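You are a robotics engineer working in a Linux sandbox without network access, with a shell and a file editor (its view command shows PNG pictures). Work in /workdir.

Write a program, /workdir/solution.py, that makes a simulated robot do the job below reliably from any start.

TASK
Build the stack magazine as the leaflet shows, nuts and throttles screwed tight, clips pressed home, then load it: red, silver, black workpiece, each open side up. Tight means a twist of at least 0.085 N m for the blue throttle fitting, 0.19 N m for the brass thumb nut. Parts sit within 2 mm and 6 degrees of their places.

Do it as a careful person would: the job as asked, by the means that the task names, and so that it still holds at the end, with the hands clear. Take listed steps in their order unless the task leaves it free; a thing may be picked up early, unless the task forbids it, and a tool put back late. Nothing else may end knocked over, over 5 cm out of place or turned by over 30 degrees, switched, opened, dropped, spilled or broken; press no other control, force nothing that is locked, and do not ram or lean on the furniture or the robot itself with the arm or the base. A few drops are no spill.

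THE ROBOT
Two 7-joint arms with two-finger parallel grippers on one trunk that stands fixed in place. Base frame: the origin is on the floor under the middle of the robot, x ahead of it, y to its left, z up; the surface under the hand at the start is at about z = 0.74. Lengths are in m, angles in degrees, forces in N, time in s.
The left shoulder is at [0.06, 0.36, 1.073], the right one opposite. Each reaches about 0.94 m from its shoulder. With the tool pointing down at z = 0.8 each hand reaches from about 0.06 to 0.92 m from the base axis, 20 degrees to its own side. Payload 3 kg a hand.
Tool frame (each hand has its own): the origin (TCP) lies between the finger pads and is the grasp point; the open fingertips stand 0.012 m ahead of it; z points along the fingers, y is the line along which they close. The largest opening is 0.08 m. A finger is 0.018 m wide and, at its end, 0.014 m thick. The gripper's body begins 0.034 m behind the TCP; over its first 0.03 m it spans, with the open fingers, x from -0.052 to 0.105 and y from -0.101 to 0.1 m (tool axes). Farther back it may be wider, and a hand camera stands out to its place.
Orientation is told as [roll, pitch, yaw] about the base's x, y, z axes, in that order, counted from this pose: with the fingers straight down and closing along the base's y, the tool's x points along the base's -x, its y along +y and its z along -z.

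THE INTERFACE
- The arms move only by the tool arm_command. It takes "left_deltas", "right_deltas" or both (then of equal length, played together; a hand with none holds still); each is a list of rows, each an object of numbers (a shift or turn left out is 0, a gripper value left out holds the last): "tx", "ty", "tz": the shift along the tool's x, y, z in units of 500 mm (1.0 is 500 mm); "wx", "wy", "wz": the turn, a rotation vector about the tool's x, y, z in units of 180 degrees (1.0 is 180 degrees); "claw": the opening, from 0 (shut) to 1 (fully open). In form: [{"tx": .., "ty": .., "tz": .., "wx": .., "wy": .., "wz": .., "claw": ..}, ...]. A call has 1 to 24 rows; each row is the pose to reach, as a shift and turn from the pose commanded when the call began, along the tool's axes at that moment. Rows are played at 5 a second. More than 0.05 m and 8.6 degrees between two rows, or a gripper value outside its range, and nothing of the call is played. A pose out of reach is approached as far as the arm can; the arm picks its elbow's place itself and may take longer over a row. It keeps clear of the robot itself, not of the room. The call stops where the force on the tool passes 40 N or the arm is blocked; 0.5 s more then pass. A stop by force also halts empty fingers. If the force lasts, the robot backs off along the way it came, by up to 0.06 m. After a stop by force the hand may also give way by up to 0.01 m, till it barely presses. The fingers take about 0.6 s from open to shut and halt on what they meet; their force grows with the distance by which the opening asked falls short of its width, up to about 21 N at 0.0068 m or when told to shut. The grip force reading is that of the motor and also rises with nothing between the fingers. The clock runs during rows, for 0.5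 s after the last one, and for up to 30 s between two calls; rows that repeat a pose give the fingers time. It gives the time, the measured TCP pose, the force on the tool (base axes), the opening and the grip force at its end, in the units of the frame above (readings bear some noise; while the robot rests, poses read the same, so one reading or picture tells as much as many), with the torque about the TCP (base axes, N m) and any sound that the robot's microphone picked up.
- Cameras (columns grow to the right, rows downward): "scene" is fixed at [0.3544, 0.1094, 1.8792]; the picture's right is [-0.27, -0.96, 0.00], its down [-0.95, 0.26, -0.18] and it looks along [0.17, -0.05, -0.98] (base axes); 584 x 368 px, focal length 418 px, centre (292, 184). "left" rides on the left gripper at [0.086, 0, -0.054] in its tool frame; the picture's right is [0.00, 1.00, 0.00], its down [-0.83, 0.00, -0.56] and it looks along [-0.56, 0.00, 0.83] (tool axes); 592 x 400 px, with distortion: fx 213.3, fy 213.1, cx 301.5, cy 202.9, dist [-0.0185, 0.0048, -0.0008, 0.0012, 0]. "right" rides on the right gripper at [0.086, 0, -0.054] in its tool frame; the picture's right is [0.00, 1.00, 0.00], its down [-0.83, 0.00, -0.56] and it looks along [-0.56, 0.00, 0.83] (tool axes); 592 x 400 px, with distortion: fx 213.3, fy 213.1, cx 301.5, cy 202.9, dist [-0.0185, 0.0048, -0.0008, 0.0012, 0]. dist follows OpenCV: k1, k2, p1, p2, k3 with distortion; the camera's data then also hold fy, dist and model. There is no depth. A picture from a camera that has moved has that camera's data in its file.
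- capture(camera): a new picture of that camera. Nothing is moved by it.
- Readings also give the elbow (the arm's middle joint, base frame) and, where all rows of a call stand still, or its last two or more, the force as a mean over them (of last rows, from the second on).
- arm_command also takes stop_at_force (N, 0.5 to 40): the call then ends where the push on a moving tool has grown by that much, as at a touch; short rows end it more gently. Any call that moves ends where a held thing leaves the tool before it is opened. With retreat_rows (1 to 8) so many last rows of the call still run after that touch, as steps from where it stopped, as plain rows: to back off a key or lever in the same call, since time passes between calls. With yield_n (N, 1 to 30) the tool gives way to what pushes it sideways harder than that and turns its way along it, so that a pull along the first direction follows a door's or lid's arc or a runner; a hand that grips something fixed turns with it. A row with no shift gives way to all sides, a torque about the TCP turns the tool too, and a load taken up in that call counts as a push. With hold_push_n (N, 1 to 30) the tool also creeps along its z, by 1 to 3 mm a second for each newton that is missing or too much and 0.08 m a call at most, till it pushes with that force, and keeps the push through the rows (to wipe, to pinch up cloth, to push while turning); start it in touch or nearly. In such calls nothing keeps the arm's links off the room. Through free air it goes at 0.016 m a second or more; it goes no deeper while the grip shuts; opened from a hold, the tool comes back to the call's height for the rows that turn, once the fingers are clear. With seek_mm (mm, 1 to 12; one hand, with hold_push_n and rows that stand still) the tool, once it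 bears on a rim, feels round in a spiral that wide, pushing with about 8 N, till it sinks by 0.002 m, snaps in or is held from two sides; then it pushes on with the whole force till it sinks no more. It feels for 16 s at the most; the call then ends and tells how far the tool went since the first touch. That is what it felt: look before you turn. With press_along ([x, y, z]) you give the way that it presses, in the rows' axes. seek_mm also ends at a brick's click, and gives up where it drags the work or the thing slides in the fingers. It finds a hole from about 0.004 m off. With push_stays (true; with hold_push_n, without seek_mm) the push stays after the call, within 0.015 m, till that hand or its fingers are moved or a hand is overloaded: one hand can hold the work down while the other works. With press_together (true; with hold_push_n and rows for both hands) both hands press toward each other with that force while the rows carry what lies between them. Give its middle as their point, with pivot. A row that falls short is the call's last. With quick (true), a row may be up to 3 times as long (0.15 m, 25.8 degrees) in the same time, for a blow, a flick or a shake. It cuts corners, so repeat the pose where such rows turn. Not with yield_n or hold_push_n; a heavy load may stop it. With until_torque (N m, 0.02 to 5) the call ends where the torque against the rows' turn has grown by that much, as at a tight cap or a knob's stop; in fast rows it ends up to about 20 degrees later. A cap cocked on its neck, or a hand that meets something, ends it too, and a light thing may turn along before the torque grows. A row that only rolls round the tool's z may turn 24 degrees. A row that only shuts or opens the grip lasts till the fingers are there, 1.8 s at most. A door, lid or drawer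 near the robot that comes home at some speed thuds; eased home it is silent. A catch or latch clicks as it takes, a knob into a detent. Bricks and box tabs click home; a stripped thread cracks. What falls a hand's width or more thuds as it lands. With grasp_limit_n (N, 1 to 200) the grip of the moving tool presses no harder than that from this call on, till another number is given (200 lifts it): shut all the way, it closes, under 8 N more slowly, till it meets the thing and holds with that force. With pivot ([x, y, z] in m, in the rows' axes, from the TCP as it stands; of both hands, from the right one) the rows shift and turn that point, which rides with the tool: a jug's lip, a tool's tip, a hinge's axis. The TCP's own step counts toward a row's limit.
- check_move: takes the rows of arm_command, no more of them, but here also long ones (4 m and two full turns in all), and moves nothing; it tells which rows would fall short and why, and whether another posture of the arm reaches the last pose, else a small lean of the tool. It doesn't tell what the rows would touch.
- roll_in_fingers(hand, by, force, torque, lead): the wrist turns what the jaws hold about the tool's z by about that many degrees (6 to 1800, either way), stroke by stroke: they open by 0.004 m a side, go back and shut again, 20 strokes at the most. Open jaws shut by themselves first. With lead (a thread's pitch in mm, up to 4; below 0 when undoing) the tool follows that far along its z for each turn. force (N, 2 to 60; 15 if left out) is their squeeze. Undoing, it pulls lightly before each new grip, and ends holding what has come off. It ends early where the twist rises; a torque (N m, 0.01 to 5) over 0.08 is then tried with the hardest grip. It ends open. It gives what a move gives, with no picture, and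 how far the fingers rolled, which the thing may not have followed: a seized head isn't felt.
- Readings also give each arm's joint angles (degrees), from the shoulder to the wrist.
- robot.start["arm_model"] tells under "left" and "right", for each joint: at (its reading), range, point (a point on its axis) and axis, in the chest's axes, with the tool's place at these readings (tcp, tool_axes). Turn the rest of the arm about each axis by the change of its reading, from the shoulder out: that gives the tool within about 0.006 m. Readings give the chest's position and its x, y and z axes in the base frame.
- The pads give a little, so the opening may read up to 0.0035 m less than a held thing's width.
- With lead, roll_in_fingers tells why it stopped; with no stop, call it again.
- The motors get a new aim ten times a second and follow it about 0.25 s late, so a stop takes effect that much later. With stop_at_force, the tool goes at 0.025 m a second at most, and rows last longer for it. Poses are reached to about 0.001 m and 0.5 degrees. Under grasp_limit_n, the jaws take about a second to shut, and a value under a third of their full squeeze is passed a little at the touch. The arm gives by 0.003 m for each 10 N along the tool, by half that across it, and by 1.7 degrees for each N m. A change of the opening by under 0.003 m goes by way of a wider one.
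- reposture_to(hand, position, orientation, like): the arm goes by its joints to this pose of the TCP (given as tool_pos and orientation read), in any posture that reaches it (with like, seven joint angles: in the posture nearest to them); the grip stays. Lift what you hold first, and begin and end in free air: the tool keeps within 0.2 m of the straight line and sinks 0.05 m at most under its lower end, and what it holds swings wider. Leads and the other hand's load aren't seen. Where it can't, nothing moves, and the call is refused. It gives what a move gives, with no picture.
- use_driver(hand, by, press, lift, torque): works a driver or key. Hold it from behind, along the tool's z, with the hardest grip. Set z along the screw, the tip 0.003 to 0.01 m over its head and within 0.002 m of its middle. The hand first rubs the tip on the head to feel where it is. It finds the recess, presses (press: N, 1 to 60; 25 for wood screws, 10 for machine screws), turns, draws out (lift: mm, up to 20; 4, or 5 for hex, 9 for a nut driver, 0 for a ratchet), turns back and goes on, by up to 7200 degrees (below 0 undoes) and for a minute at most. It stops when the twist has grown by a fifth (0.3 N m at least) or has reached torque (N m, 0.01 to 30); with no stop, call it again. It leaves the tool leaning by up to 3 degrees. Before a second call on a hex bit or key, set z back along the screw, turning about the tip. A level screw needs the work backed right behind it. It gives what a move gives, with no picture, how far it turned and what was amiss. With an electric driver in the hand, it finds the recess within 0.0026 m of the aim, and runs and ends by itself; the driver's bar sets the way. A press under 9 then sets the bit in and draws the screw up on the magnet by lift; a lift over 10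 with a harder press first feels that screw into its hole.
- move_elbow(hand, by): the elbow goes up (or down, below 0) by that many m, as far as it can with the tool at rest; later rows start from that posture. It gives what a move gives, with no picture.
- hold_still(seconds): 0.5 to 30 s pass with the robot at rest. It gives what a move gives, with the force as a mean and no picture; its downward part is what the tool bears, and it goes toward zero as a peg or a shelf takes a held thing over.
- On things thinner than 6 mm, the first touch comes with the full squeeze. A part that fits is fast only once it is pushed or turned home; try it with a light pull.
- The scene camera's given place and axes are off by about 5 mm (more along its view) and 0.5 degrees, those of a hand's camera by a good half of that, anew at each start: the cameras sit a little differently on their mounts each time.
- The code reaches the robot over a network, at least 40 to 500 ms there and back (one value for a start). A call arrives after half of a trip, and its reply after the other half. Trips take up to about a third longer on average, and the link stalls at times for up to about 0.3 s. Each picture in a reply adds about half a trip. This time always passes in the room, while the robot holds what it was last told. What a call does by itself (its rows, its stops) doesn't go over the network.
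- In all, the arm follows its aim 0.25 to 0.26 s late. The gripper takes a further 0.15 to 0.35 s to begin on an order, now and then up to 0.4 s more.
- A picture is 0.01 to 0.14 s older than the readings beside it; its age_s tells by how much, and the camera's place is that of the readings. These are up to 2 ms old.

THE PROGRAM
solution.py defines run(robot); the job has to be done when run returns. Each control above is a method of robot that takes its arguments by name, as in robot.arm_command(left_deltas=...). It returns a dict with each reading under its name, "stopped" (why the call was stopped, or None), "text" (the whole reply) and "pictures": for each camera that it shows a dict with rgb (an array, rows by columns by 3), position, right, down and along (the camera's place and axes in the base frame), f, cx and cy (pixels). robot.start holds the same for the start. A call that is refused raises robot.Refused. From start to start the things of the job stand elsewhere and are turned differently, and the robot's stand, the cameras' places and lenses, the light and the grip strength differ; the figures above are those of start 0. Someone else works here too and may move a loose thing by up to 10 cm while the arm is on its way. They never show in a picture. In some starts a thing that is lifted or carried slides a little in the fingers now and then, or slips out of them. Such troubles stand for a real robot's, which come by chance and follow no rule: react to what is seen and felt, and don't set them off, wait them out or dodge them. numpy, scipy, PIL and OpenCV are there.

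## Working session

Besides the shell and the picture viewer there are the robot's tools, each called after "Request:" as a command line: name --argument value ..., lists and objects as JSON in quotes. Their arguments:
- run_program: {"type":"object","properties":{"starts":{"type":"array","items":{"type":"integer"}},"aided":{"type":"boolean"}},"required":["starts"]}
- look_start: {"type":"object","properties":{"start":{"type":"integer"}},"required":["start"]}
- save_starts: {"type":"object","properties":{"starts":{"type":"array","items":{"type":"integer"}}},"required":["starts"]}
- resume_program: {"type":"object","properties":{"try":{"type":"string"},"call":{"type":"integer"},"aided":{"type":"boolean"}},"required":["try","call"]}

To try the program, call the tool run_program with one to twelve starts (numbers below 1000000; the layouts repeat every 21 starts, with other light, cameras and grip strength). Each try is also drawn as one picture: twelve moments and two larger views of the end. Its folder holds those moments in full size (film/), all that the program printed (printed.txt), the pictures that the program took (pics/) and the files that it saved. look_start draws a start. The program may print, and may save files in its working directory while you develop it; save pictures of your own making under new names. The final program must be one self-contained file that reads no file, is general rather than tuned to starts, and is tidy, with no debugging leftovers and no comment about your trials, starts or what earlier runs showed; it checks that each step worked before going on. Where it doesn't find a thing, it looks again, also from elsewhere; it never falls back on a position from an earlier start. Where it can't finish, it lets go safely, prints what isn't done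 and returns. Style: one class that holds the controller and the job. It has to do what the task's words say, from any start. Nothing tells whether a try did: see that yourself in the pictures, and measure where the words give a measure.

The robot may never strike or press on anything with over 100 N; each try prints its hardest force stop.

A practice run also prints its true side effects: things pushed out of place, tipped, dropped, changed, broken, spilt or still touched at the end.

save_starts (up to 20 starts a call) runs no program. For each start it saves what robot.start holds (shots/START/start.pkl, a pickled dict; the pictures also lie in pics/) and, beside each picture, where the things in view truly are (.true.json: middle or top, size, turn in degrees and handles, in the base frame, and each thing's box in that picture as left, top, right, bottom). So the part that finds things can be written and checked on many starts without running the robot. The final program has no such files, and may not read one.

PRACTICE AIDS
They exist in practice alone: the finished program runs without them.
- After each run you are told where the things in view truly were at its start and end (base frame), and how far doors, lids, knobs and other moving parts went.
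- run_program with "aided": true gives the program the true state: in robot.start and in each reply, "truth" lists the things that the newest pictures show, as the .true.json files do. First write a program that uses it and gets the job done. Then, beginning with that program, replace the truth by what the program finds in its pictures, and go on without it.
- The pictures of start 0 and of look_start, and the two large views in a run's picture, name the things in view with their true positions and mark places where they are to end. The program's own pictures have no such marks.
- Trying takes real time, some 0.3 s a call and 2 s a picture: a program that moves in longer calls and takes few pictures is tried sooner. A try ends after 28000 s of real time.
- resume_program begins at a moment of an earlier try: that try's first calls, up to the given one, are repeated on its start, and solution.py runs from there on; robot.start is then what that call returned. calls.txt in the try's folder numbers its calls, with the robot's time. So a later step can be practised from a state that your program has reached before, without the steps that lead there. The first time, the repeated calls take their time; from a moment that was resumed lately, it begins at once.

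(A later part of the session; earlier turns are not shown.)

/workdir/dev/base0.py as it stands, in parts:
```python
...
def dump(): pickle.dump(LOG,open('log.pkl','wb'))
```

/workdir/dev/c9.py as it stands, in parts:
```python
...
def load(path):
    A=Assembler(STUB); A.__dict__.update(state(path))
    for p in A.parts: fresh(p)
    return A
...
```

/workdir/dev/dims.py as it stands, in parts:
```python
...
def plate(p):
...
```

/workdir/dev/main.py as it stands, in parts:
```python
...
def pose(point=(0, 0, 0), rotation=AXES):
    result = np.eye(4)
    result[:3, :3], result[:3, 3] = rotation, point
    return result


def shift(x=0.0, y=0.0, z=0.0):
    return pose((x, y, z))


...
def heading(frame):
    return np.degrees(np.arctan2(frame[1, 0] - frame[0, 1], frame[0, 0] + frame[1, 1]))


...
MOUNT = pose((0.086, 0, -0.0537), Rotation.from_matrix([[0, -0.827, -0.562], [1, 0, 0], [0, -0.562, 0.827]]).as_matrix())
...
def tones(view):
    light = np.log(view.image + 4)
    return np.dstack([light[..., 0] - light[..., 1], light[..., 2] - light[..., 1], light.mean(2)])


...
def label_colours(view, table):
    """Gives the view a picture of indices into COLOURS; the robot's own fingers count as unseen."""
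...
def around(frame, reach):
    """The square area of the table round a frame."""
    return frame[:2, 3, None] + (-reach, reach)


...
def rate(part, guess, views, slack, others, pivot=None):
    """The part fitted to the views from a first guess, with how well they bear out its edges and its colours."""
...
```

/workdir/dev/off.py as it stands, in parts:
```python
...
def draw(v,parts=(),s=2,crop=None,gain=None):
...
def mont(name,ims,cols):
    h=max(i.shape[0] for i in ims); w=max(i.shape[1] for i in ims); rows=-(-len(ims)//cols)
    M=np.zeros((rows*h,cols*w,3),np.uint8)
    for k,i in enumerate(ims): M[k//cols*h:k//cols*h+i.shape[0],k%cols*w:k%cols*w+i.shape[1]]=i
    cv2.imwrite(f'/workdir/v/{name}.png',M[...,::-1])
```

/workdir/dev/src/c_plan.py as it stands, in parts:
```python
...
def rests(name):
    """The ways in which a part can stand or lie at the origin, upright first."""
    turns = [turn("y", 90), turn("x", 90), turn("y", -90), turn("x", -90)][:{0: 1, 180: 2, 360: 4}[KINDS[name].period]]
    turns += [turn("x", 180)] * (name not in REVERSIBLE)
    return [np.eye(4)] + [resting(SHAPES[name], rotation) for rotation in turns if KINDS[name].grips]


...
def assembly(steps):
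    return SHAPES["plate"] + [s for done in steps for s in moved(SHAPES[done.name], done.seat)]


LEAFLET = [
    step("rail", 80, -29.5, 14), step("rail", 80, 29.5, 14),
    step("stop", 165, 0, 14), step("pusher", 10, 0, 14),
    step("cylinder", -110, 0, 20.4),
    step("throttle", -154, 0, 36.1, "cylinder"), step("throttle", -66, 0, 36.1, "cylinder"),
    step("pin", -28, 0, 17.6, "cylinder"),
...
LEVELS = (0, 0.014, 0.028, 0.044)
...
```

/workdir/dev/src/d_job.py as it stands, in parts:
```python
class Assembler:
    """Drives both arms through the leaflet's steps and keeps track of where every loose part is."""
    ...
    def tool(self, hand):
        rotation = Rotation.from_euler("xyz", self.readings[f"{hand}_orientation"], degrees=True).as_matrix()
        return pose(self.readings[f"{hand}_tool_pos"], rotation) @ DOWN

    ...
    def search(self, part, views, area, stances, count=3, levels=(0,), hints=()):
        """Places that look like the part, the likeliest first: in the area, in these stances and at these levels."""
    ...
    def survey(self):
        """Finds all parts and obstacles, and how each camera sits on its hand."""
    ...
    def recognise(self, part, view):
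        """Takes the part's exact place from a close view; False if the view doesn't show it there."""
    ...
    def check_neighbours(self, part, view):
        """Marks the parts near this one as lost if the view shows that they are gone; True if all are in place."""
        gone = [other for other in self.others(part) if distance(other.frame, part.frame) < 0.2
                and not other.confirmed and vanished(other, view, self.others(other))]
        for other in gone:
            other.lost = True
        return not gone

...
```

```bash
cd /workdir/dev; cat > cl.py <<'EOF'
"""offline helpers for clean runs: views from the saved pictures"""
exec(open('/workdir/dev/off.py').read())
import glob,json
class Fake:
    Refused=KeyError; start={}
def cview(A,run,n,gap=0.08):
    p=glob.glob(f'/workdir/runs/{run}/pics/{n:03d}_*.png'); p=[q for q in p if 'scene' not in q][0]
    hand='left' if 'left' in os.path.basename(p) else 'right'
    j=json.load(open(p[:-4]+'.json')); rgb=cv2.imread(p)[...,::-1]
    given=pose(j['position'],Rotation.from_matrix(np.array([j['right'],j['down'],j['along']]).T).as_matrix())
    image=cv2.GaussianBlur(np.float32(rgb),(0,0),0.6)
    v=Record(n=n,hand=hand,tool=given@inv(MOUNT),mount=A.mounts[hand],gap=gap,image=image,level=float(np.median(image)),fx=j['f'],fy=j['fy'],cx=j['cx'],cy=j['cy'],dist=j['dist'])
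    if hand in A.tones: label_colours(v,A.tones[hand])
    return v
def numbers(run): return sorted({int(os.path.basename(p)[:3]) for p in glob.glob(f'/workdir/runs/{run}/pics/*.png')}-{0})
def surveyed(run):
    A=Assembler(Fake()); f=f'/workdir/dev/sv_{run}.pkl'
    if os.path.exists(f):
        A.__dict__.update(pickle.load(open(f,'rb'))); return A
    N=numbers(run)
    A.scan=lambda:[cview(A,run,N.pop(0)) for _ in range(12)]
    A.look_from=lambda *a:cview(A,run,N.pop(0))
    A.find_lost=lambda:None
    A.survey(); del A.scan,A.look_from,A.find_lost
    pickle.dump({k:v for k,v in A.__dict__.items() if k not in('robot','mishaps','readings')},open(f,'wb'))
    return A
def where(F): return f'{(F[:3, 3] * 1e3).round(1)} {heading(F):.0f}' + (f' tilt {np.degrees(np.arccos(min(F[2, 2], 1))):.0f}' if F[2, 2] < .9995 else '')
def show(found,k=6):
    for t in found[:k]: print('   ',where(t.frame),f'score {t.score:.2f} s{t.support:.2f} c{t.colour:.2f} = {t.score+t.merit:.2f}')
EOF
cat > f1.py <<'EOF'
exec(open('/workdir/dev/cl.py').read())
run='044_start179'; A=surveyed(run)
for p in A.parts: print(p.name,where(p.frame),p.lost)
A.done=LEAFLET[:16]; A.plate.shape=assembly([d for d in A.done if not d.fall])
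A.parts=[p for p in A.parts if p.name in('plate','holder','silver workpiece','black workpiece')]
P={p.name:p for p in A.parts}
for n in (576,583,587,622):
    v=cview(A,run,n); t=rate(A.plate,A.plate.frame,[v],(8,8,0,0,0,4),[]); print(n,where(t.frame),t.support)
ims=[draw(cview(A,run,n),[(p.shape,p.frame) for p in A.parts],s=1) for n in (594,596,606,608,610,613,616,618,620,622,624,628)]
mont('m',ims,3)
EOF
python f1.py
```

```text
plate [541.  146.1 740. ] -93 False
holder [342.2  88.9 740. ] -89 False
reed [341.8 111.9 761. ] -89 False
reed [342.6  66.  761. ] -89 False
bridge [ 568.4 -127.9  740. ] 2 False
rail [723.8 510.3 740. ] 58 False
rail [581.6 496.1 740. ] 83 False
cylinder [373.4 414.5 740. ] 151 False
pusher [495.7 548.2 740. ] -4 False
tube [449.  -99.1 740. ] -0 False
red workpiece [ 626.2 -223.2  740. ] -0 False
stop [469.2 398.7 740. ] 15 False
silver workpiece [358.6 -76.5 740. ] -0 False
black workpiece [406.6   6.4 740. ] 0 False
nut [421.8  96.9 740. ] -0 False
nut [ 257.6 -109.   740. ] 0 False
throttle [294.9 323.7 740. ] -0 False
throttle [300.3 -15.7 740. ] -0 False
sensor [403.1 266.3 740. ] 51 False
pin [ 393.3 -184.8  740. ] 0 False
576 [536.2 145.2 740. ] -94 0.6658078924932639
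583 [539.4 145.1 740. ] -93 0.21387642410120983
587 [539.3 145.1 740. ] -93 0.2888367500624936
622 [537.6 145.3 740. ] -92 0.30480459179989505
```

View /workdir/v/m.png

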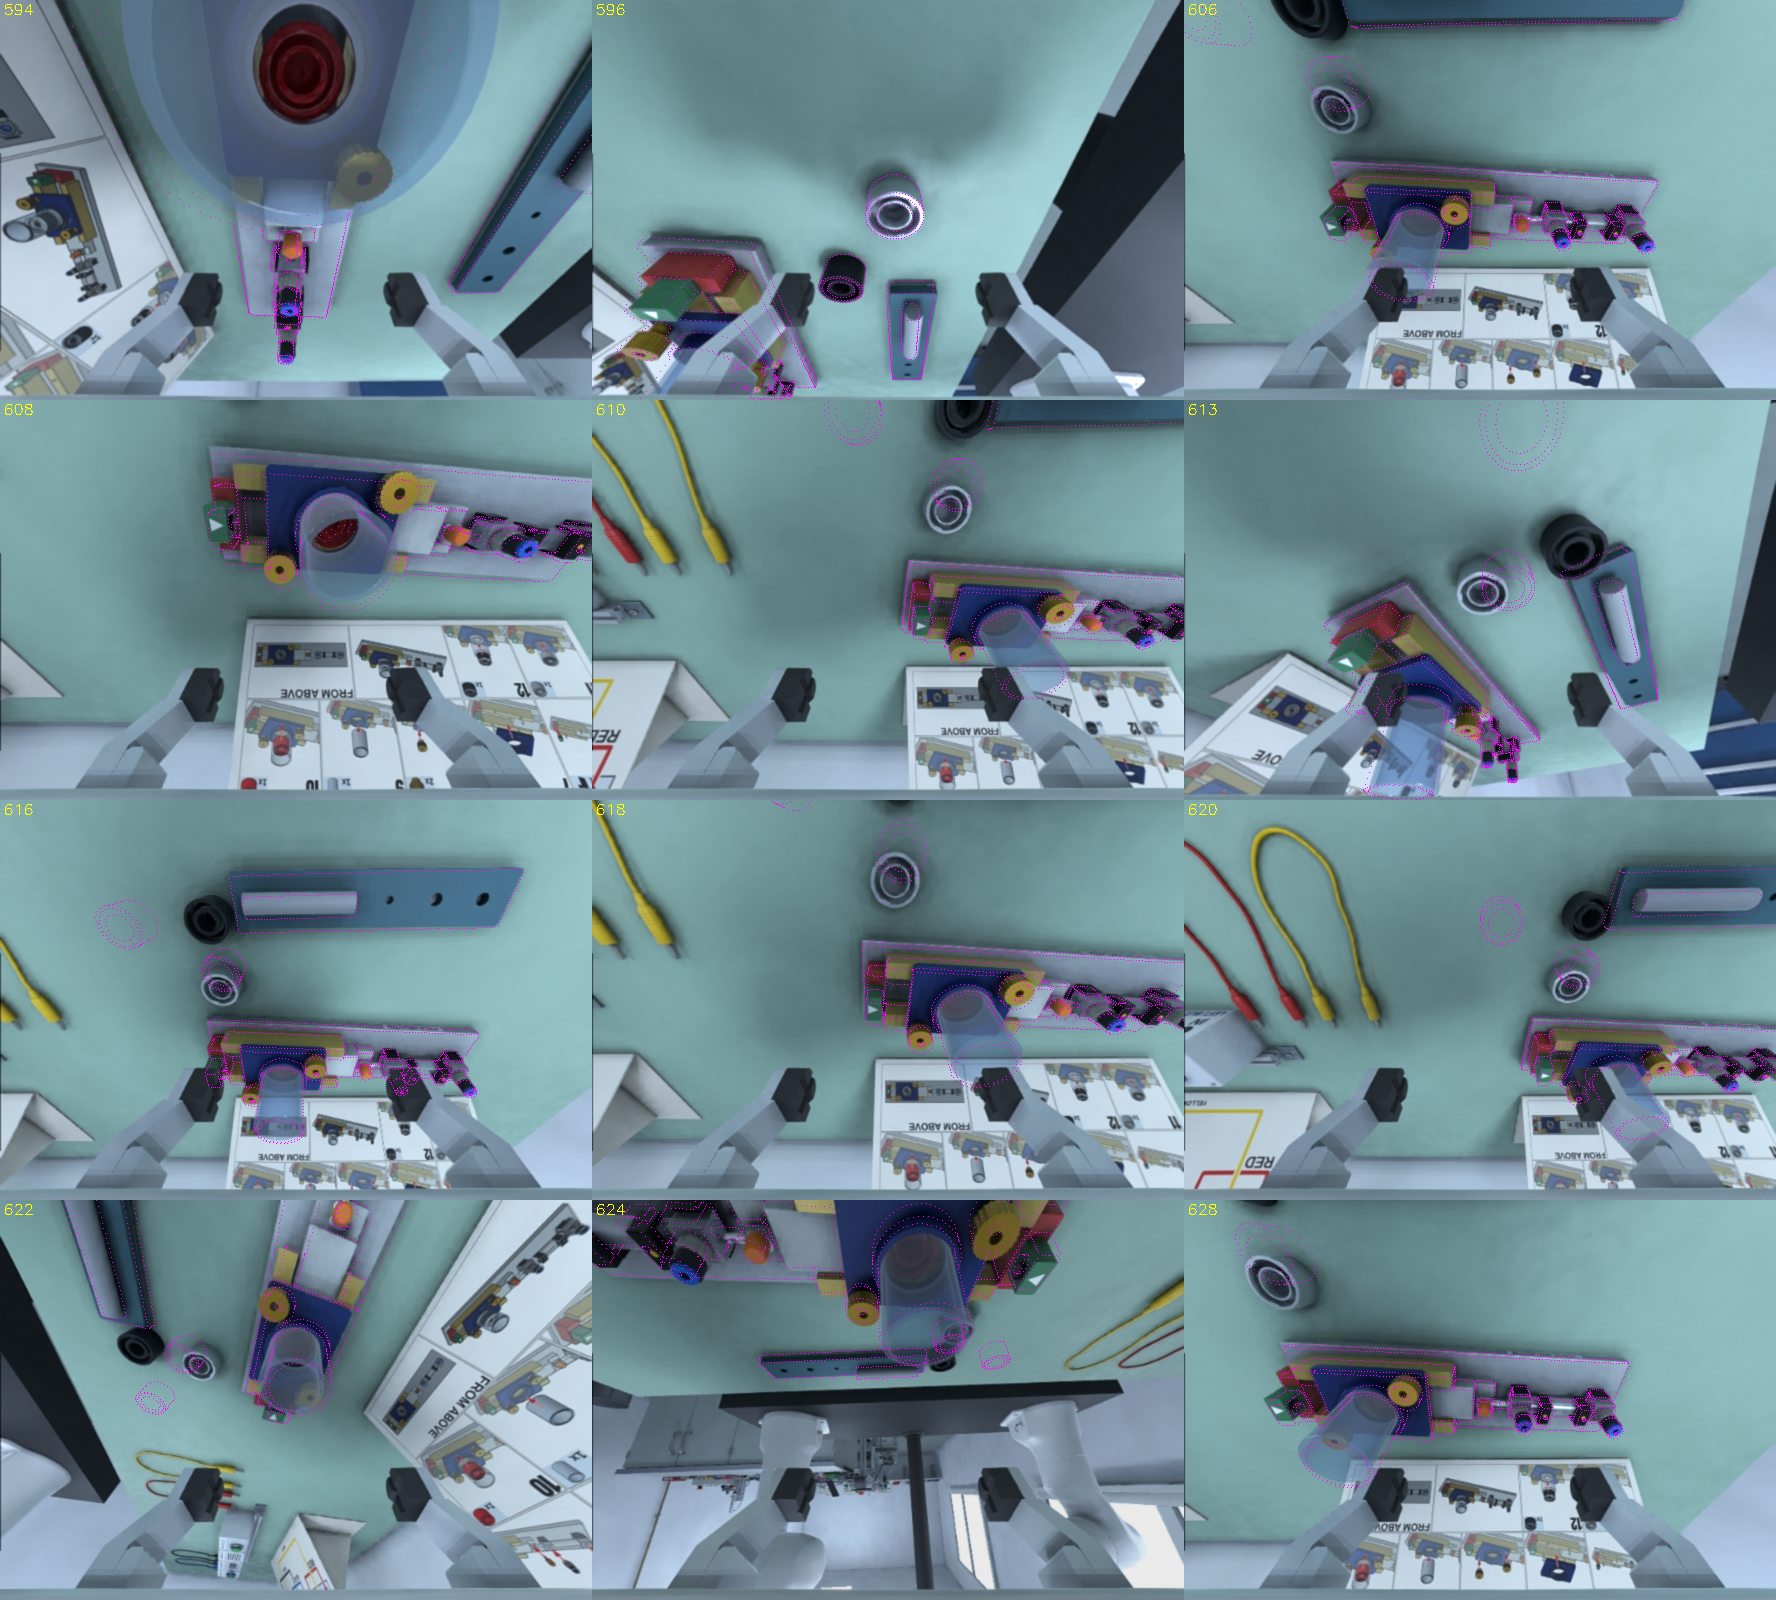

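```bash
cd /workdir/dev; cat > f2.py <<'EOF'
exec(open('/workdir/dev/cl.py').read())
run='044_start179'; A=surveyed(run)
A.done=LEAFLET[:16]; A.plate.shape=assembly([d for d in A.done if not d.fall])
A.parts=[p for p in A.parts if p.name in('plate','holder','silver workpiece','black workpiece')]
P={p.name:p for p in A.parts}; S,K=P['silver workpiece'],P['black workpiece']
V=lambda *N:[cview(A,run,n) for n in N]
A.plate.frame=rate(A.plate,A.plate.frame,V(576),(8,8,0,0,0,4),[]).frame
S.frame=shift(.53,.07,.87); S.lost=True
t=time.time(); f=A.search(S,V(606,608,610),around(S.frame,.2),rests(S.name),3,LEVELS); show(f); print(time.time()-t)
S.frame=f[0].frame; S.lost=False
v=V(613)[0]; print('recognise',A.recognise(S,v),where(S.frame),S.lost, A.check_neighbours(S,v),[(p.name,p.lost) for p in A.parts])
f=A.search(K,V(616,618,620),around(K.frame,.2),rests(K.name),3,LEVELS); show(f)
EOF
python f2.py
```

```text
    [425.9   0.9 764.7] -0 tilt 5 score 0.92 s0.26 c0.60 = 1.78
    [653.9 -24.3 760.7] 78 tilt 95 score 0.62 s0.29 c0.76 = 1.67
    [663.3  -8.9 765. ] -90 tilt 180 score 0.71 s0.15 c0.74 = 1.60
    [425.4   0.1 768.4] 0 tilt 2 score 0.77 s0.27 c0.56 = 1.60
    [423.5   0.9 764.6] 0 tilt 9 score 0.73 s0.23 c0.62 = 1.58
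    [664.2  -8.9 763.1] -168 tilt 174 score 0.56 s0.23 c0.76 = 1.55
3.9412126541137695
recognise False [425.9   0.9 764.7] -0 tilt 5 True False [('plate', np.False_), ('holder', np.False_), ('silver workpiece', True), ('black workpiece', True)]
    [354.6   4.3 740. ] -0 score 0.89 s0.61 c0.78 = 2.28
    [354.5   4.1 740. ] -0 score 0.74 s0.74 c0.78 = 2.26
    [340.1   7.2 768.5] 38 tilt 88 score 0.47 s0.25 c0.64 = 1.36
    [364.1 -11.2 762.9] 161 tilt 89 score 0.39 s0.15 c0.58 = 1.12
    [359.1  19.9 771. ] 177 tilt 98 score 0.32 s0.22 c0.53 = 1.07
    [354.5  24.  749.4] -2 tilt 23 score 0.37 s0.21 c0.47 = 1.06
```

```bash
cd /workdir/dev; cat h3.py; ls ../runs | awk -F_ '{print $1}' | uniq -c | tail -22; ls ../runs/035_start105; grep -A14 "== 15" ../runs/035_start105/job.txt
```

```text
import pickle,re,glob,sys,numpy as np,collections
np.set_printoptions(precision=1,suppress=True,linewidth=200)
O=collections.defaultdict(list)
for r in sorted(sum((glob.glob(f'../runs/{p}_*') for p in sys.argv[1:]),[])):
    try: D=pickle.load(open(r+'/dev.pkl','rb'))
    except Exception: continue
    if 'end 18' not in open(r+'/job.txt').read(): continue
    T=D['truth']
    def last(key):
        h=[t for k,h in T.items() if key in k for t in h]; n=max(t[0] for t in h); return [t for t in h if t[0]==n]
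    P=last('plate')[0]; st=last('end stop')[0]; cy=last('cylinder')[0]
    ya=np.radians(P[2]); u=np.array([np.cos(ya),np.sin(ya)])
    if (np.array(st[1])-P[1])[:2]@u<0: u=-u
    ya=np.arctan2(*((np.array(st[1])-cy[1])[1::-1])); u=np.array([np.cos(ya),np.sin(ya)]); v=np.array([-u[1],u[0]])
    for key in ('bridge','tube','red work','silver','black work','pusher','end stop','cylinder','pin'):
        t=last(key)[0]; d=(np.array(t[1])-P[1])[:2]*1e3; O[key].append((d@u,d@v,np.sign(u[1])))
for k,a in O.items():
    a=np.array(a); print(k.ljust(11),*[f'u[1]={s:+.0f} n{(a[:,2]==s).sum()} mean {a[a[:,2]==s,:2].mean(0)} sd {a[a[:,2]==s,:2].std(0)}' for s in (-1,1)])
for k in ('tube','red work','silver','black work'): print(k.ljust(10),' '.join(f'{a-80:+.1f},{b:+.1f}' for a,b,_ in O[k]))
      1 023
      1 024
      1 025
     12 026
      1 027
     12 028
      1 029
      1 030
      1 031
      1 032
      1 033
      1 034
     12 035
      1 036
      1 037
      1 038
     12 039
      4 040
     12 041
     12 042
     12 043
     12 044
calls.txt
ck_111.pkz
ck_134.pkz
ck_152.pkz
ck_181.pkz
ck_212.pkz
ck_228.pkz
ck_245.pkz
ck_261.pkz
ck_277.pkz
ck_294.pkz
ck_32.pkz
ck_325.pkz
ck_360.pkz
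ck_378.pkz
ck_400.pkz
ck_422.pkz
ck_50.pkz
ck_92.pkz
dev.pkl
film
film.png
job.txt
log.txt
pics
printed.txt
solution.py
[378] == 15 red workpiece t=1399
[378]   plan red workpiece [ 525.9 -235.7  740. ] 0 r lean 0 x 0 cost 8 
[382]   see red workpiece s0.62 c1.00  d [ 0.2  1.1  0.  -0.   0.   0. ]
[387]   picked gap 38.8
[389]   held red workpiece s0.51 c1.00  d [ 0.4  0.4  0.1  0.4 -0.  -0. ]
[389]   plate plate s0.61 c0.79  d [ 0.4  0.4 -0.  -0.   0.  -0.1]
[389]   base tube s0.63 c0.36  d [ 0.4  0.1 -0.   0.  -0.  -0. ]
[393]   held red workpiece s0.45 c1.00  d [ 0.4  0.1 -0.2  0.  -0.2  0. ]
[393]   plate plate s0.60 c0.78  d [-0.  -0.5 -0.  -0.   0.   0.1]
[393]   base tube s0.70 c0.29  d [ 0.4  0.1  0.   0.  -0.   0. ]
[395]   release off [-0.7  0.2  0.8]
[396]   heard thud
[400]   plate plate s0.72 c0.95  d [-0.5  0.2  0.  -0.   0.  -0.1]
[400]   rims [np.float64(0.4), np.float64(0.36), 0.0] [([0.699, -0.005, 0.766], -180.0, 0)]
[400] == 16 silver workpiece t=1443
```

```bash
cd /workdir/dev; cat h9.py | head -60; cat h8.py | head -40
```

```text
from h5 import *
for r,ri in ((25,21.6),(25,22),(25.1,21.8)):
    SHAPES['tube']=[rod(0,0,r,0,70,'clear'),ring(0,0,70,ri)]; print(r,ri,end=' '); evaluate(['tube'])
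for r,z0,z1 in ((6.9,17.5,31),(7,17.5,31),(6.8,17.5,31.5),(6.9,17.8,31.6),(7,18,32)):
    SHAPES['pin']=[rod(0,0,r,z0,z1,'orange'),rod(0,0,2.6,0,z0,'grey',.5)]; print(r,z0,z1,end=' '); evaluate(['pin'])
for a,b,h in ((8.8,27.6,24),(8.8,27.6,23.7),(9,27.5,24)):
    SHAPES['stop']=[box(-a,a,-b,b,0,h,'red')]+SHAPES['stop'][1:]; print(a,b,h,end=' '); evaluate(['stop'])
for w,h in ((20.3,21.5),(20.3,21.3)):
    SHAPES['pusher']=[box(-25.7,48,-w,w,0,h,'grey'),box(-48,-25.7,-w,w,0,13.2,'grey'),ring(-38,0,13.2,3.4,'black')]; print(w,h,end=' '); evaluate(['pusher'])
from h5 import *
W=[n for n in SHAPES if 'work' in n]
SHAPES["tube"]=[rod(0,0,float(sys.argv[1]),0,70,"clear"),ring(0,0,70,float(sys.argv[2]))]
R=[]; cacheD={}
for h in H:
    if h['name'] not in W: continue
    if h['run'] not in cacheD: cacheD={h['run']:pickle.load(open(f"../runs/{h['run']}/dev.pkl",'rb'))['truth']}
    T=cacheD[h['run']]; v=mk(h); n=v.n
    def at(key):
        x=[t for k,q in T.items() if key in k for t in q if t[0]<=n]; return np.array(max(x,key=lambda t:t[0])[1])
    F=true_frame(h,v); wp=Record(name=h['name'],shape=SHAPES[h['name']],frame=F.copy())
    PF=[f for nm,f in h['view']['parts'] if nm=='plate'][0]
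    done=[s for s in LEAFLET if not s.fall]
    pl=Record(name='plate',shape=assembly(done),frame=PF.copy()); s=fit(pl,[v],(4,4,0,0,0,2),(7,5,3,2.5,2.5),[wp])
    seat=pl.frame@done[-1].seat; seat0=PF@done[-1].seat
    tb=Record(name='tube',shape=SHAPES['tube'],frame=seat.copy()); st=fit(tb,[v],(1,1,0,0,0,.5),(7,5,3,2.5,2.5),[Record(shape=assembly(done[:-1]),frame=pl.frame),wp])
    ex=v.tool[:3,0]*[1,1,0]; ex/=norm(ex); ey=np.cross(UP,ex); E=np.array([ex,ey])*1e3; tt=at('magazine tube')
    R.append(np.r_[E@(seat0[:3,3]-tt),E@(seat[:3,3]-tt),E@(tb.frame[:3,3]-tt),E@(pl.frame[:3,3]-at('plate')),st])
R=np.array(R); print(len(R)); print('old seat-tube | seat-tube | tubefit-tube | plate-plate | support'); print(R.mean(0)); print(R.std(0))
```

```bash
cd /workdir/dev; cat > g1.py <<'EOF'
import pickle,re,glob,sys,numpy as np,collections
np.set_printoptions(precision=1,suppress=True,linewidth=200)
for r in sorted(sum((glob.glob(f'../runs/{p}_*') for p in sys.argv[1:]),[])):
    try: D=pickle.load(open(r+'/dev.pkl','rb'))
    except Exception: continue
    J=open(r+'/job.txt').read()
    if 'end 18' not in J or not D['truth']: continue
    T=D['truth']
    def hist(key): return sorted([t for k,h in T.items() if key in k for t in h],key=lambda t:t[0])
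    def at(key,n):
        h=[t for t in hist(key) if t[0]<=n]; return h[-1]
    seg=J[J.rindex('== 15'):J.rindex('== 16')]
    n=int(re.findall(r'\[(\d+)\]   release off',seg)[-1]); nh=int(re.findall(r'\[(\d+)\]   held red',seg)[-1]); n2=int(re.findall(r'\[(\d+)\]   rims',seg)[-1]) if 'rims' in seg else n+6
    lean=re.findall(r'plan red.* (\w) lean (\d+)',seg)[-1]
    st,cy,P=at('end stop',9999),at('cylinder',9999),at('plate',nh)
    ya=np.arctan2(*((np.array(st[1])-cy[1])[1::-1])); E=np.array([[np.cos(ya),np.sin(ya)],[-np.sin(ya),np.cos(ya)]])*1e3
    f=lambda t,P=P:E@(np.array(t[1])-P[1])[:2]-[80,0]
    v=[v for v in D['views'] if v['n']==nh][0]; tool=v['tool']
    PE=at('plate',9999)
    print(r[8:].ljust(14),lean,'jaw',(E@tool[:2,1]/1e3).round(1),'z',(E@tool[:2,2]/1e3).round(2),'tube',f(at('magazine tube',nh)),'held',f(at('red work',nh)),round(at('red work',nh)[1][2]*1e3),'after',f(at('red work',n2),at('plate',n2)),'end',f(at('red work',9999),PE),'pusher',f(at('pusher',9999),PE), re.findall(r'release off (.*)',seg)[-1])
EOF
python g1.py 026 028 035 040 042
```

```text
026_start65    ('r', '0') jaw [-0.5 -0.9] z [-0.  0.] tube [ 0.  -0.7] held [ 0.  -0.7] 863 after [ 0.  -0.7] end [ 0.  -0.7] pusher [-70.   0.] [ 0.4 -0.2  0.6]
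026_start66    ('r', '40') jaw [ 0.5 -0.9] z [0.6 0.3] tube [ 0.  -0.5] held [ 0.  -0.5] 861 after [ 2.  -0.6] end [ 2.  -0.6] pusher [-69.   -0.3] [ 0.8 -0.6 -0.9]
026_start69    ('r', '0') jaw [-0.5 -0.9] z [-0.  0.] tube [-1.4  0.5] held [-0.4  0.4] 861 after [0.6 0.3] end [0.6 0.3] pusher [-70.9  -0.1] [ 0.  -0.7 -0.8]
026_start70    ('r', '0') jaw [-0.3 -1. ] z [-0. -0.] tube [-1.  1.] held [-0. -0.] 861 after [ 1. -0.] end [ 1. -0.] pusher [-70.   1.] [-0.  -0.9  0.1]
026_start74    ('r', '0') jaw [ 0. -1.] z [0. 0.] tube [1.1 1.4] held [2.1 1.4] 862 after [-0.9  1.2] end [-0.9  1.2] pusher [-70.   -0.3] [-1.8 -0.6  0.2]
026_start76    ('r', '0') jaw [-0.5 -0.9] z [-0. -0.] tube [ 1.1 -1.7] held [ 2.1 -1.8] 862 after [ 0.1 -1.6] end [ 0.1 -1.6] pusher [-69.   -0.8] [-0.1 -1.3 -0.1]
026_start77    ('r', '0') jaw [-0.3 -1. ] z [0. 0.] tube [0.5 0.1] held [0.5 0.1] 862 after [0.5 0.1] end [0.5 0.1] pusher [-70.    0.1] [-0.2 -1.4  0.1]
026_start78    ('r', '0') jaw [-0.3 -1. ] z [ 0. -0.] tube [ 1.3 -0.1] held [ 1.3 -0.1] 862 after [2.3 0. ] end [2.3 0. ] pusher [-70.    0.9] [ 0.1 -0.7  0.9]
026_start80    ('r', '0') jaw [-0.5 -0.9] z [0. 0.] tube [ 1. -0.] held [ 3. -0.] 862 after [ 2. -0.] end [ 2. -0.] pusher [-70.  -0.] [-0.4  0.1  0.5]
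026_start81    ('r', '0') jaw [-0.5 -0.9] z [0. 0.] tube [ 1.  -0.3] held [ 1.  -1.3] 862 after [-2.   0.7] end [-2.   0.7] pusher [-70.  -1.] [-1.  -1.5 -0.3]
026_start82    ('r', '0') jaw [-0.5 -0.9] z [ 0. -0.] tube [-1.   0.1] held [1.  0.1] 863 after [-2.  -1.9] end [-2.  -0.9] pusher [-71.   -0.1] [ 0.  -0.4  0.7]
028_start102   ('r', '0') jaw [-0.5 -0.9] z [-0.  0.] tube [ 0.  -1.4] held [-1.  -1.4] 862 after [ 0.  -0.4] end [ 0.  -0.4] pusher [-70.    0.1] [ 0.3 -0.5  0.5]
028_start84    ('r', '0') jaw [-0.3 -1. ] z [-0.  0.] tube [ 1. -0.] held [ 1. -0.] 863 after [1. 1.] end [1. 1.] pusher [-70.  -0.] [-0.2 -0.2  1.3]
028_start85    ('r', '0') jaw [-0.3 -1. ] z [0. 0.] tube [-0.   0.6] held [1.  0.6] 862 after [-0.   0.6] end [-0.   0.6] pusher [-71.    1.1] [-0.4  0.2  0.8]
028_start86    ('r', '0') jaw [-0.5 -0.9] z [-0. -0.] tube [ 0.  -0.7] held [ 0.  -0.7] 861 after [ 0.  -0.7] end [ 0.  -0.7] pusher [-70.   0.] [ 0.1 -0.6 -0.6]
028_start88    ('r', '0') jaw [-0.5 -0.9] z [ 0. -0.] tube [-0.  1.] held [-0. -0.] 862 after [ 1. -0.] end [ 1. -0.] pusher [-71.  -0.] [-0.6 -1.  -0. ]
028_start89    ('r', '0') jaw [-0.3 -1. ] z [0. 0.] tube [0.  0.1] held [1.  0.1] 861 after [ 2. -1.] end [ 2. -1.] pusher [-70.    0.9] [-0.4 -0.5 -0.1]
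028_start92    ('r', '0') jaw [-0.5 -0.9] z [-0.  0.] tube [-1.   0.4] held [0.  0.4] 861 after [0.  0.4] end [0.  0.4] pusher [-70.   -0.1] [ 0.5 -0.1  0.2]
028_start93    ('r', '20') jaw [-0.5 -0.9] z [-0.3  0.2] tube [-0.  -0.6] held [-0.  -0.6] 862 after [0.  0.4] end [0.  0.4] pusher [-70.    0.9] [ 0.4 -0.2  0.4]
028_start94    ('r', '0') jaw [0. 1.] z [ 0. -0.] tube [-0.8  1.1] held [-0.8  1.1] 861 after [0.2 1. ] end [ 0.2 -0. ] pusher [-71.    0.4] [ 1.1 -0.7 -0. ]
028_start96    ('l', '10') jaw [0.7 0.7] z [-0.1  0.1] tube [ 0.2 -0.7] held [ 0.2 -0.7] 862 after [-0.8 -0.7] end [-0.9  0.3] pusher [-71.   -0.5] [0.1 1.  1. ]
028_start98    ('r', '0') jaw [-0.3 -1. ] z [0. 0.] tube [0.5 1. ] held [0.5 1. ] 861 after [0.5 1. ] end [0.5 1. ] pusher [-69.8  -0.7] [0.5 0.5 0.1]
035_start105   ('r', '0') jaw [-0.3 -1. ] z [0. 0.] tube [ 1. -0.] held [1. 1.] 862 after [ 0. -0.] end [ 0. -0.] pusher [-70.  -0.] [-0.7  0.2  0.8]
035_start106   ('r', '0') jaw [-0.3 -1. ] z [0. 0.] tube [ 0.  -0.8] held [-1.  -0.8] 862 after [1.  0.3] end [1.  0.3] pusher [-71.    0.1] [ 0.8 -0.7  0.4]Traceback (most recent call last):
  File "/workdir/dev/g1.py", line 13, in <module>
    n=int(re.findall(r'\[(\d+)\]   release off',seg)[-1]); nh=int(re.findall(r'\[(\d+)\]   held red',seg)[-1]); n2=int(re.findall(r'\[(\d+)\]   rims',seg)[-1]) if 'rims' in seg else n+6
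          ~~~~~~~~~~~~~~~~~~~~~~~~~~~~~~~~~~~~~~~~~~^^^^
IndexError: list index out of range
```

```bash
cd /workdir/dev; cat q2.py; cat h5.py | head -50; sed -i "s/    n=int(re.findall(r'\\\\\[(\\\\d+)\\\\\]   release off',seg)\[-1\]);/    if 'release off' not in seg: continue\n&/" g1.py; python g1.py 035 040 042
```

```text
import glob,cv2,numpy as np,os,sys
ims=[]
for r in sorted(glob.glob(f'../runs/{sys.argv[1]}_*')):
    P=sorted(glob.glob(r+'/pics/*.png')); got=[]
    import json
    for p in P[-22:]:
        j=json.load(open(p[:-3]+'json')); got.append((p,j))
    last=np.array(got[-1][1]['position'])
    downs=[(p,j) for p,j in got if np.linalg.norm((np.array(j['position'])-last)[:2])<0.006 and abs(j['along'][2]+0.83)<0.02]
    for p,j in downs[-3:]:
        im=cv2.imread(p); im=np.uint8(np.clip((im/np.percentile(im,99.5))**0.7*245,0,255))[0:125,232:372]
        im=cv2.resize(im,None,fx=1.7,fy=1.7,interpolation=cv2.INTER_CUBIC); cv2.putText(im,r[-3:]+' '+os.path.basename(p)[:3],(3,14),0,.5,(0,255,255),1); ims.append(im)
h,w=ims[0].shape[:2]; cols=6; M=np.zeros((-(-len(ims)//cols)*h,cols*w,3),np.uint8)
for k,i in enumerate(ims): M[k//cols*h:k//cols*h+h,k%cols*w:k%cols*w+w]=i
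cv2.imwrite('../v/m.png',M)
from off import *
import collections
H=pickle.load(open('held.pkl','rb'))
def mk(h):
    d=h['view']; im=np.float32(cv2.imdecode(d['png'],1)); fx,fy,cx,cy,dist=d['intr']
    v=Record(n=d['n'],hand=d['hand'],tool=d['tool'],mount=h['mount'],gap=d['gap'],image=im,level=float(np.median(im)),fx=fx,fy=fy,cx=cx,cy=cy,dist=dist); return v
def true_frame(h,v):
    nm=h['name']; c=np.mean(bounds(SHAPES[nm]),0); _,p,yaw,_=h['truth']
    if KINDS[nm].period:
        Fs=[shift(*p)@turn('z',yaw+k)@shift(*-c) for k in (0,90,180,270)]
        sc=[fit(Record(name=nm,shape=SHAPES[nm],frame=F),[v],(1,1,1,1,1,1),(3,2.5)) for F in Fs]
        return Fs[int(np.argmax(sc))]
    return shift(*p)@shift(*-c)
def evaluate(names=None,slack=None):
    R=collections.defaultdict(list)
    for h in H:
        nm=h['name']
        if names and nm not in names: continue
        v=mk(h); F=true_frame(h,v); p=Record(name=nm,shape=SHAPES[nm],frame=F.copy())
        s=fit(p,[v],slack or (2,.3,1.5,1,3 if KINDS[nm].period else 1,1),(7,5,3,2.5,2.5),(),v.tool)
        ex=v.tool[:3,0]*[1,1,0]; ex/=norm(ex); ey=np.cross(UP,ex); d=(p.frame-F)[:3,3]*1e3
        R[nm].append((d@ex,d@ey,d[2],s))
    for k,a in R.items(): a=np.array(a); print(k.ljust(17),len(a),'mean',a.mean(0),'sd',a.std(0)[:3])
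    return R
if __name__=='__main__': evaluate()
035_start105   ('r', '0') jaw [-0.3 -1. ] z [0. 0.] tube [ 1. -0.] held [1. 1.] 862 after [ 0. -0.] end [ 0. -0.] pusher [-70.  -0.] [-0.7  0.2  0.8]
035_start106   ('r', '0') jaw [-0.3 -1. ] z [0. 0.] tube [ 0.  -0.8] held [-1.  -0.8] 862 after [1.  0.3] end [1.  0.3] pusher [-71.    0.1] [ 0.8 -0.7  0.4]
035_start108   ('r', '40') jaw [ 0.5 -0.9] z [0.6 0.3] tube [-0.9  0.2] held [-0.9  0.2] 861 after [-0.9  1.2] end [-0.9  1.2] pusher [-70.    0.6] [-0.6 -0.4  0.4]
035_start109   ('r', '0') jaw [-0.5 -0.9] z [-0. -0.] tube [-0. -0.] held [1. 1.] 862 after [-0. -1.] end [-0. -1.] pusher [-70.  -0.] [-0.5  0.   1.1]
035_start110   ('r', '0') jaw [-0.3 -1. ] z [-0.  0.] tube [1.  0.1] held [0.  0.1] 860 after [1.  0.1] end [2. 0.] pusher [-70.   -0.1] [ 0.6 -0.8  0.3]
035_start111   ('r', '0') jaw [-0.5 -0.9] z [ 0. -0.] tube [-0.5  0.1] held [-1.5  0.2] 861 after [ 0.5 -0.1] end [ 0.5 -0.1] pusher [-69.8   0.9] [-0.4 -1.9 -0.5]
035_start112   ('r', '0') jaw [-0.3 -1. ] z [-0.  0.] tube [0.  0.7] held [-0.  -0.3] 861 after [ 1.  -0.3] end [-0.  -0.3] pusher [-71.  -0.] [-0.6 -0.7 -0.7]
035_start113   ('r', '0') jaw [-0.5 -0.9] z [ 0. -0.] tube [ 0.  -0.8] held [ 0.  -0.8] 862 after [1.1 0.2] end [1.1 0.2] pusher [-68.    0.6] [-0.  -0.1  0.6]
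035_start114   ('r', '20') jaw [-0.5 -0.9] z [-0.3  0.2] tube [ 1.  -0.7] held [ 3.  -1.7] 862 after [ 1.  -0.7] end [ 1.  -0.7] pusher [-71.   0.] [-0.6  0.9 -0.1]
035_start115   ('r', '0') jaw [0. 1.] z [0. 0.] tube [-0.9 -0.9] held [-1.  -1.9] 861 after [-0.9 -0.9] end [-0.9 -0.9] pusher [-70.   -0.6] [-0.4 -0.8 -1.2]
035_start116   ('r', '0') jaw [ 0. -1.] z [-0.  0.] tube [2.1 1.1] held [3.1 1.2] 861 after [3.  2.2] end [3.  2.2] pusher [-70.1   1.6] [-0.7 -0.5 -0.1]
```

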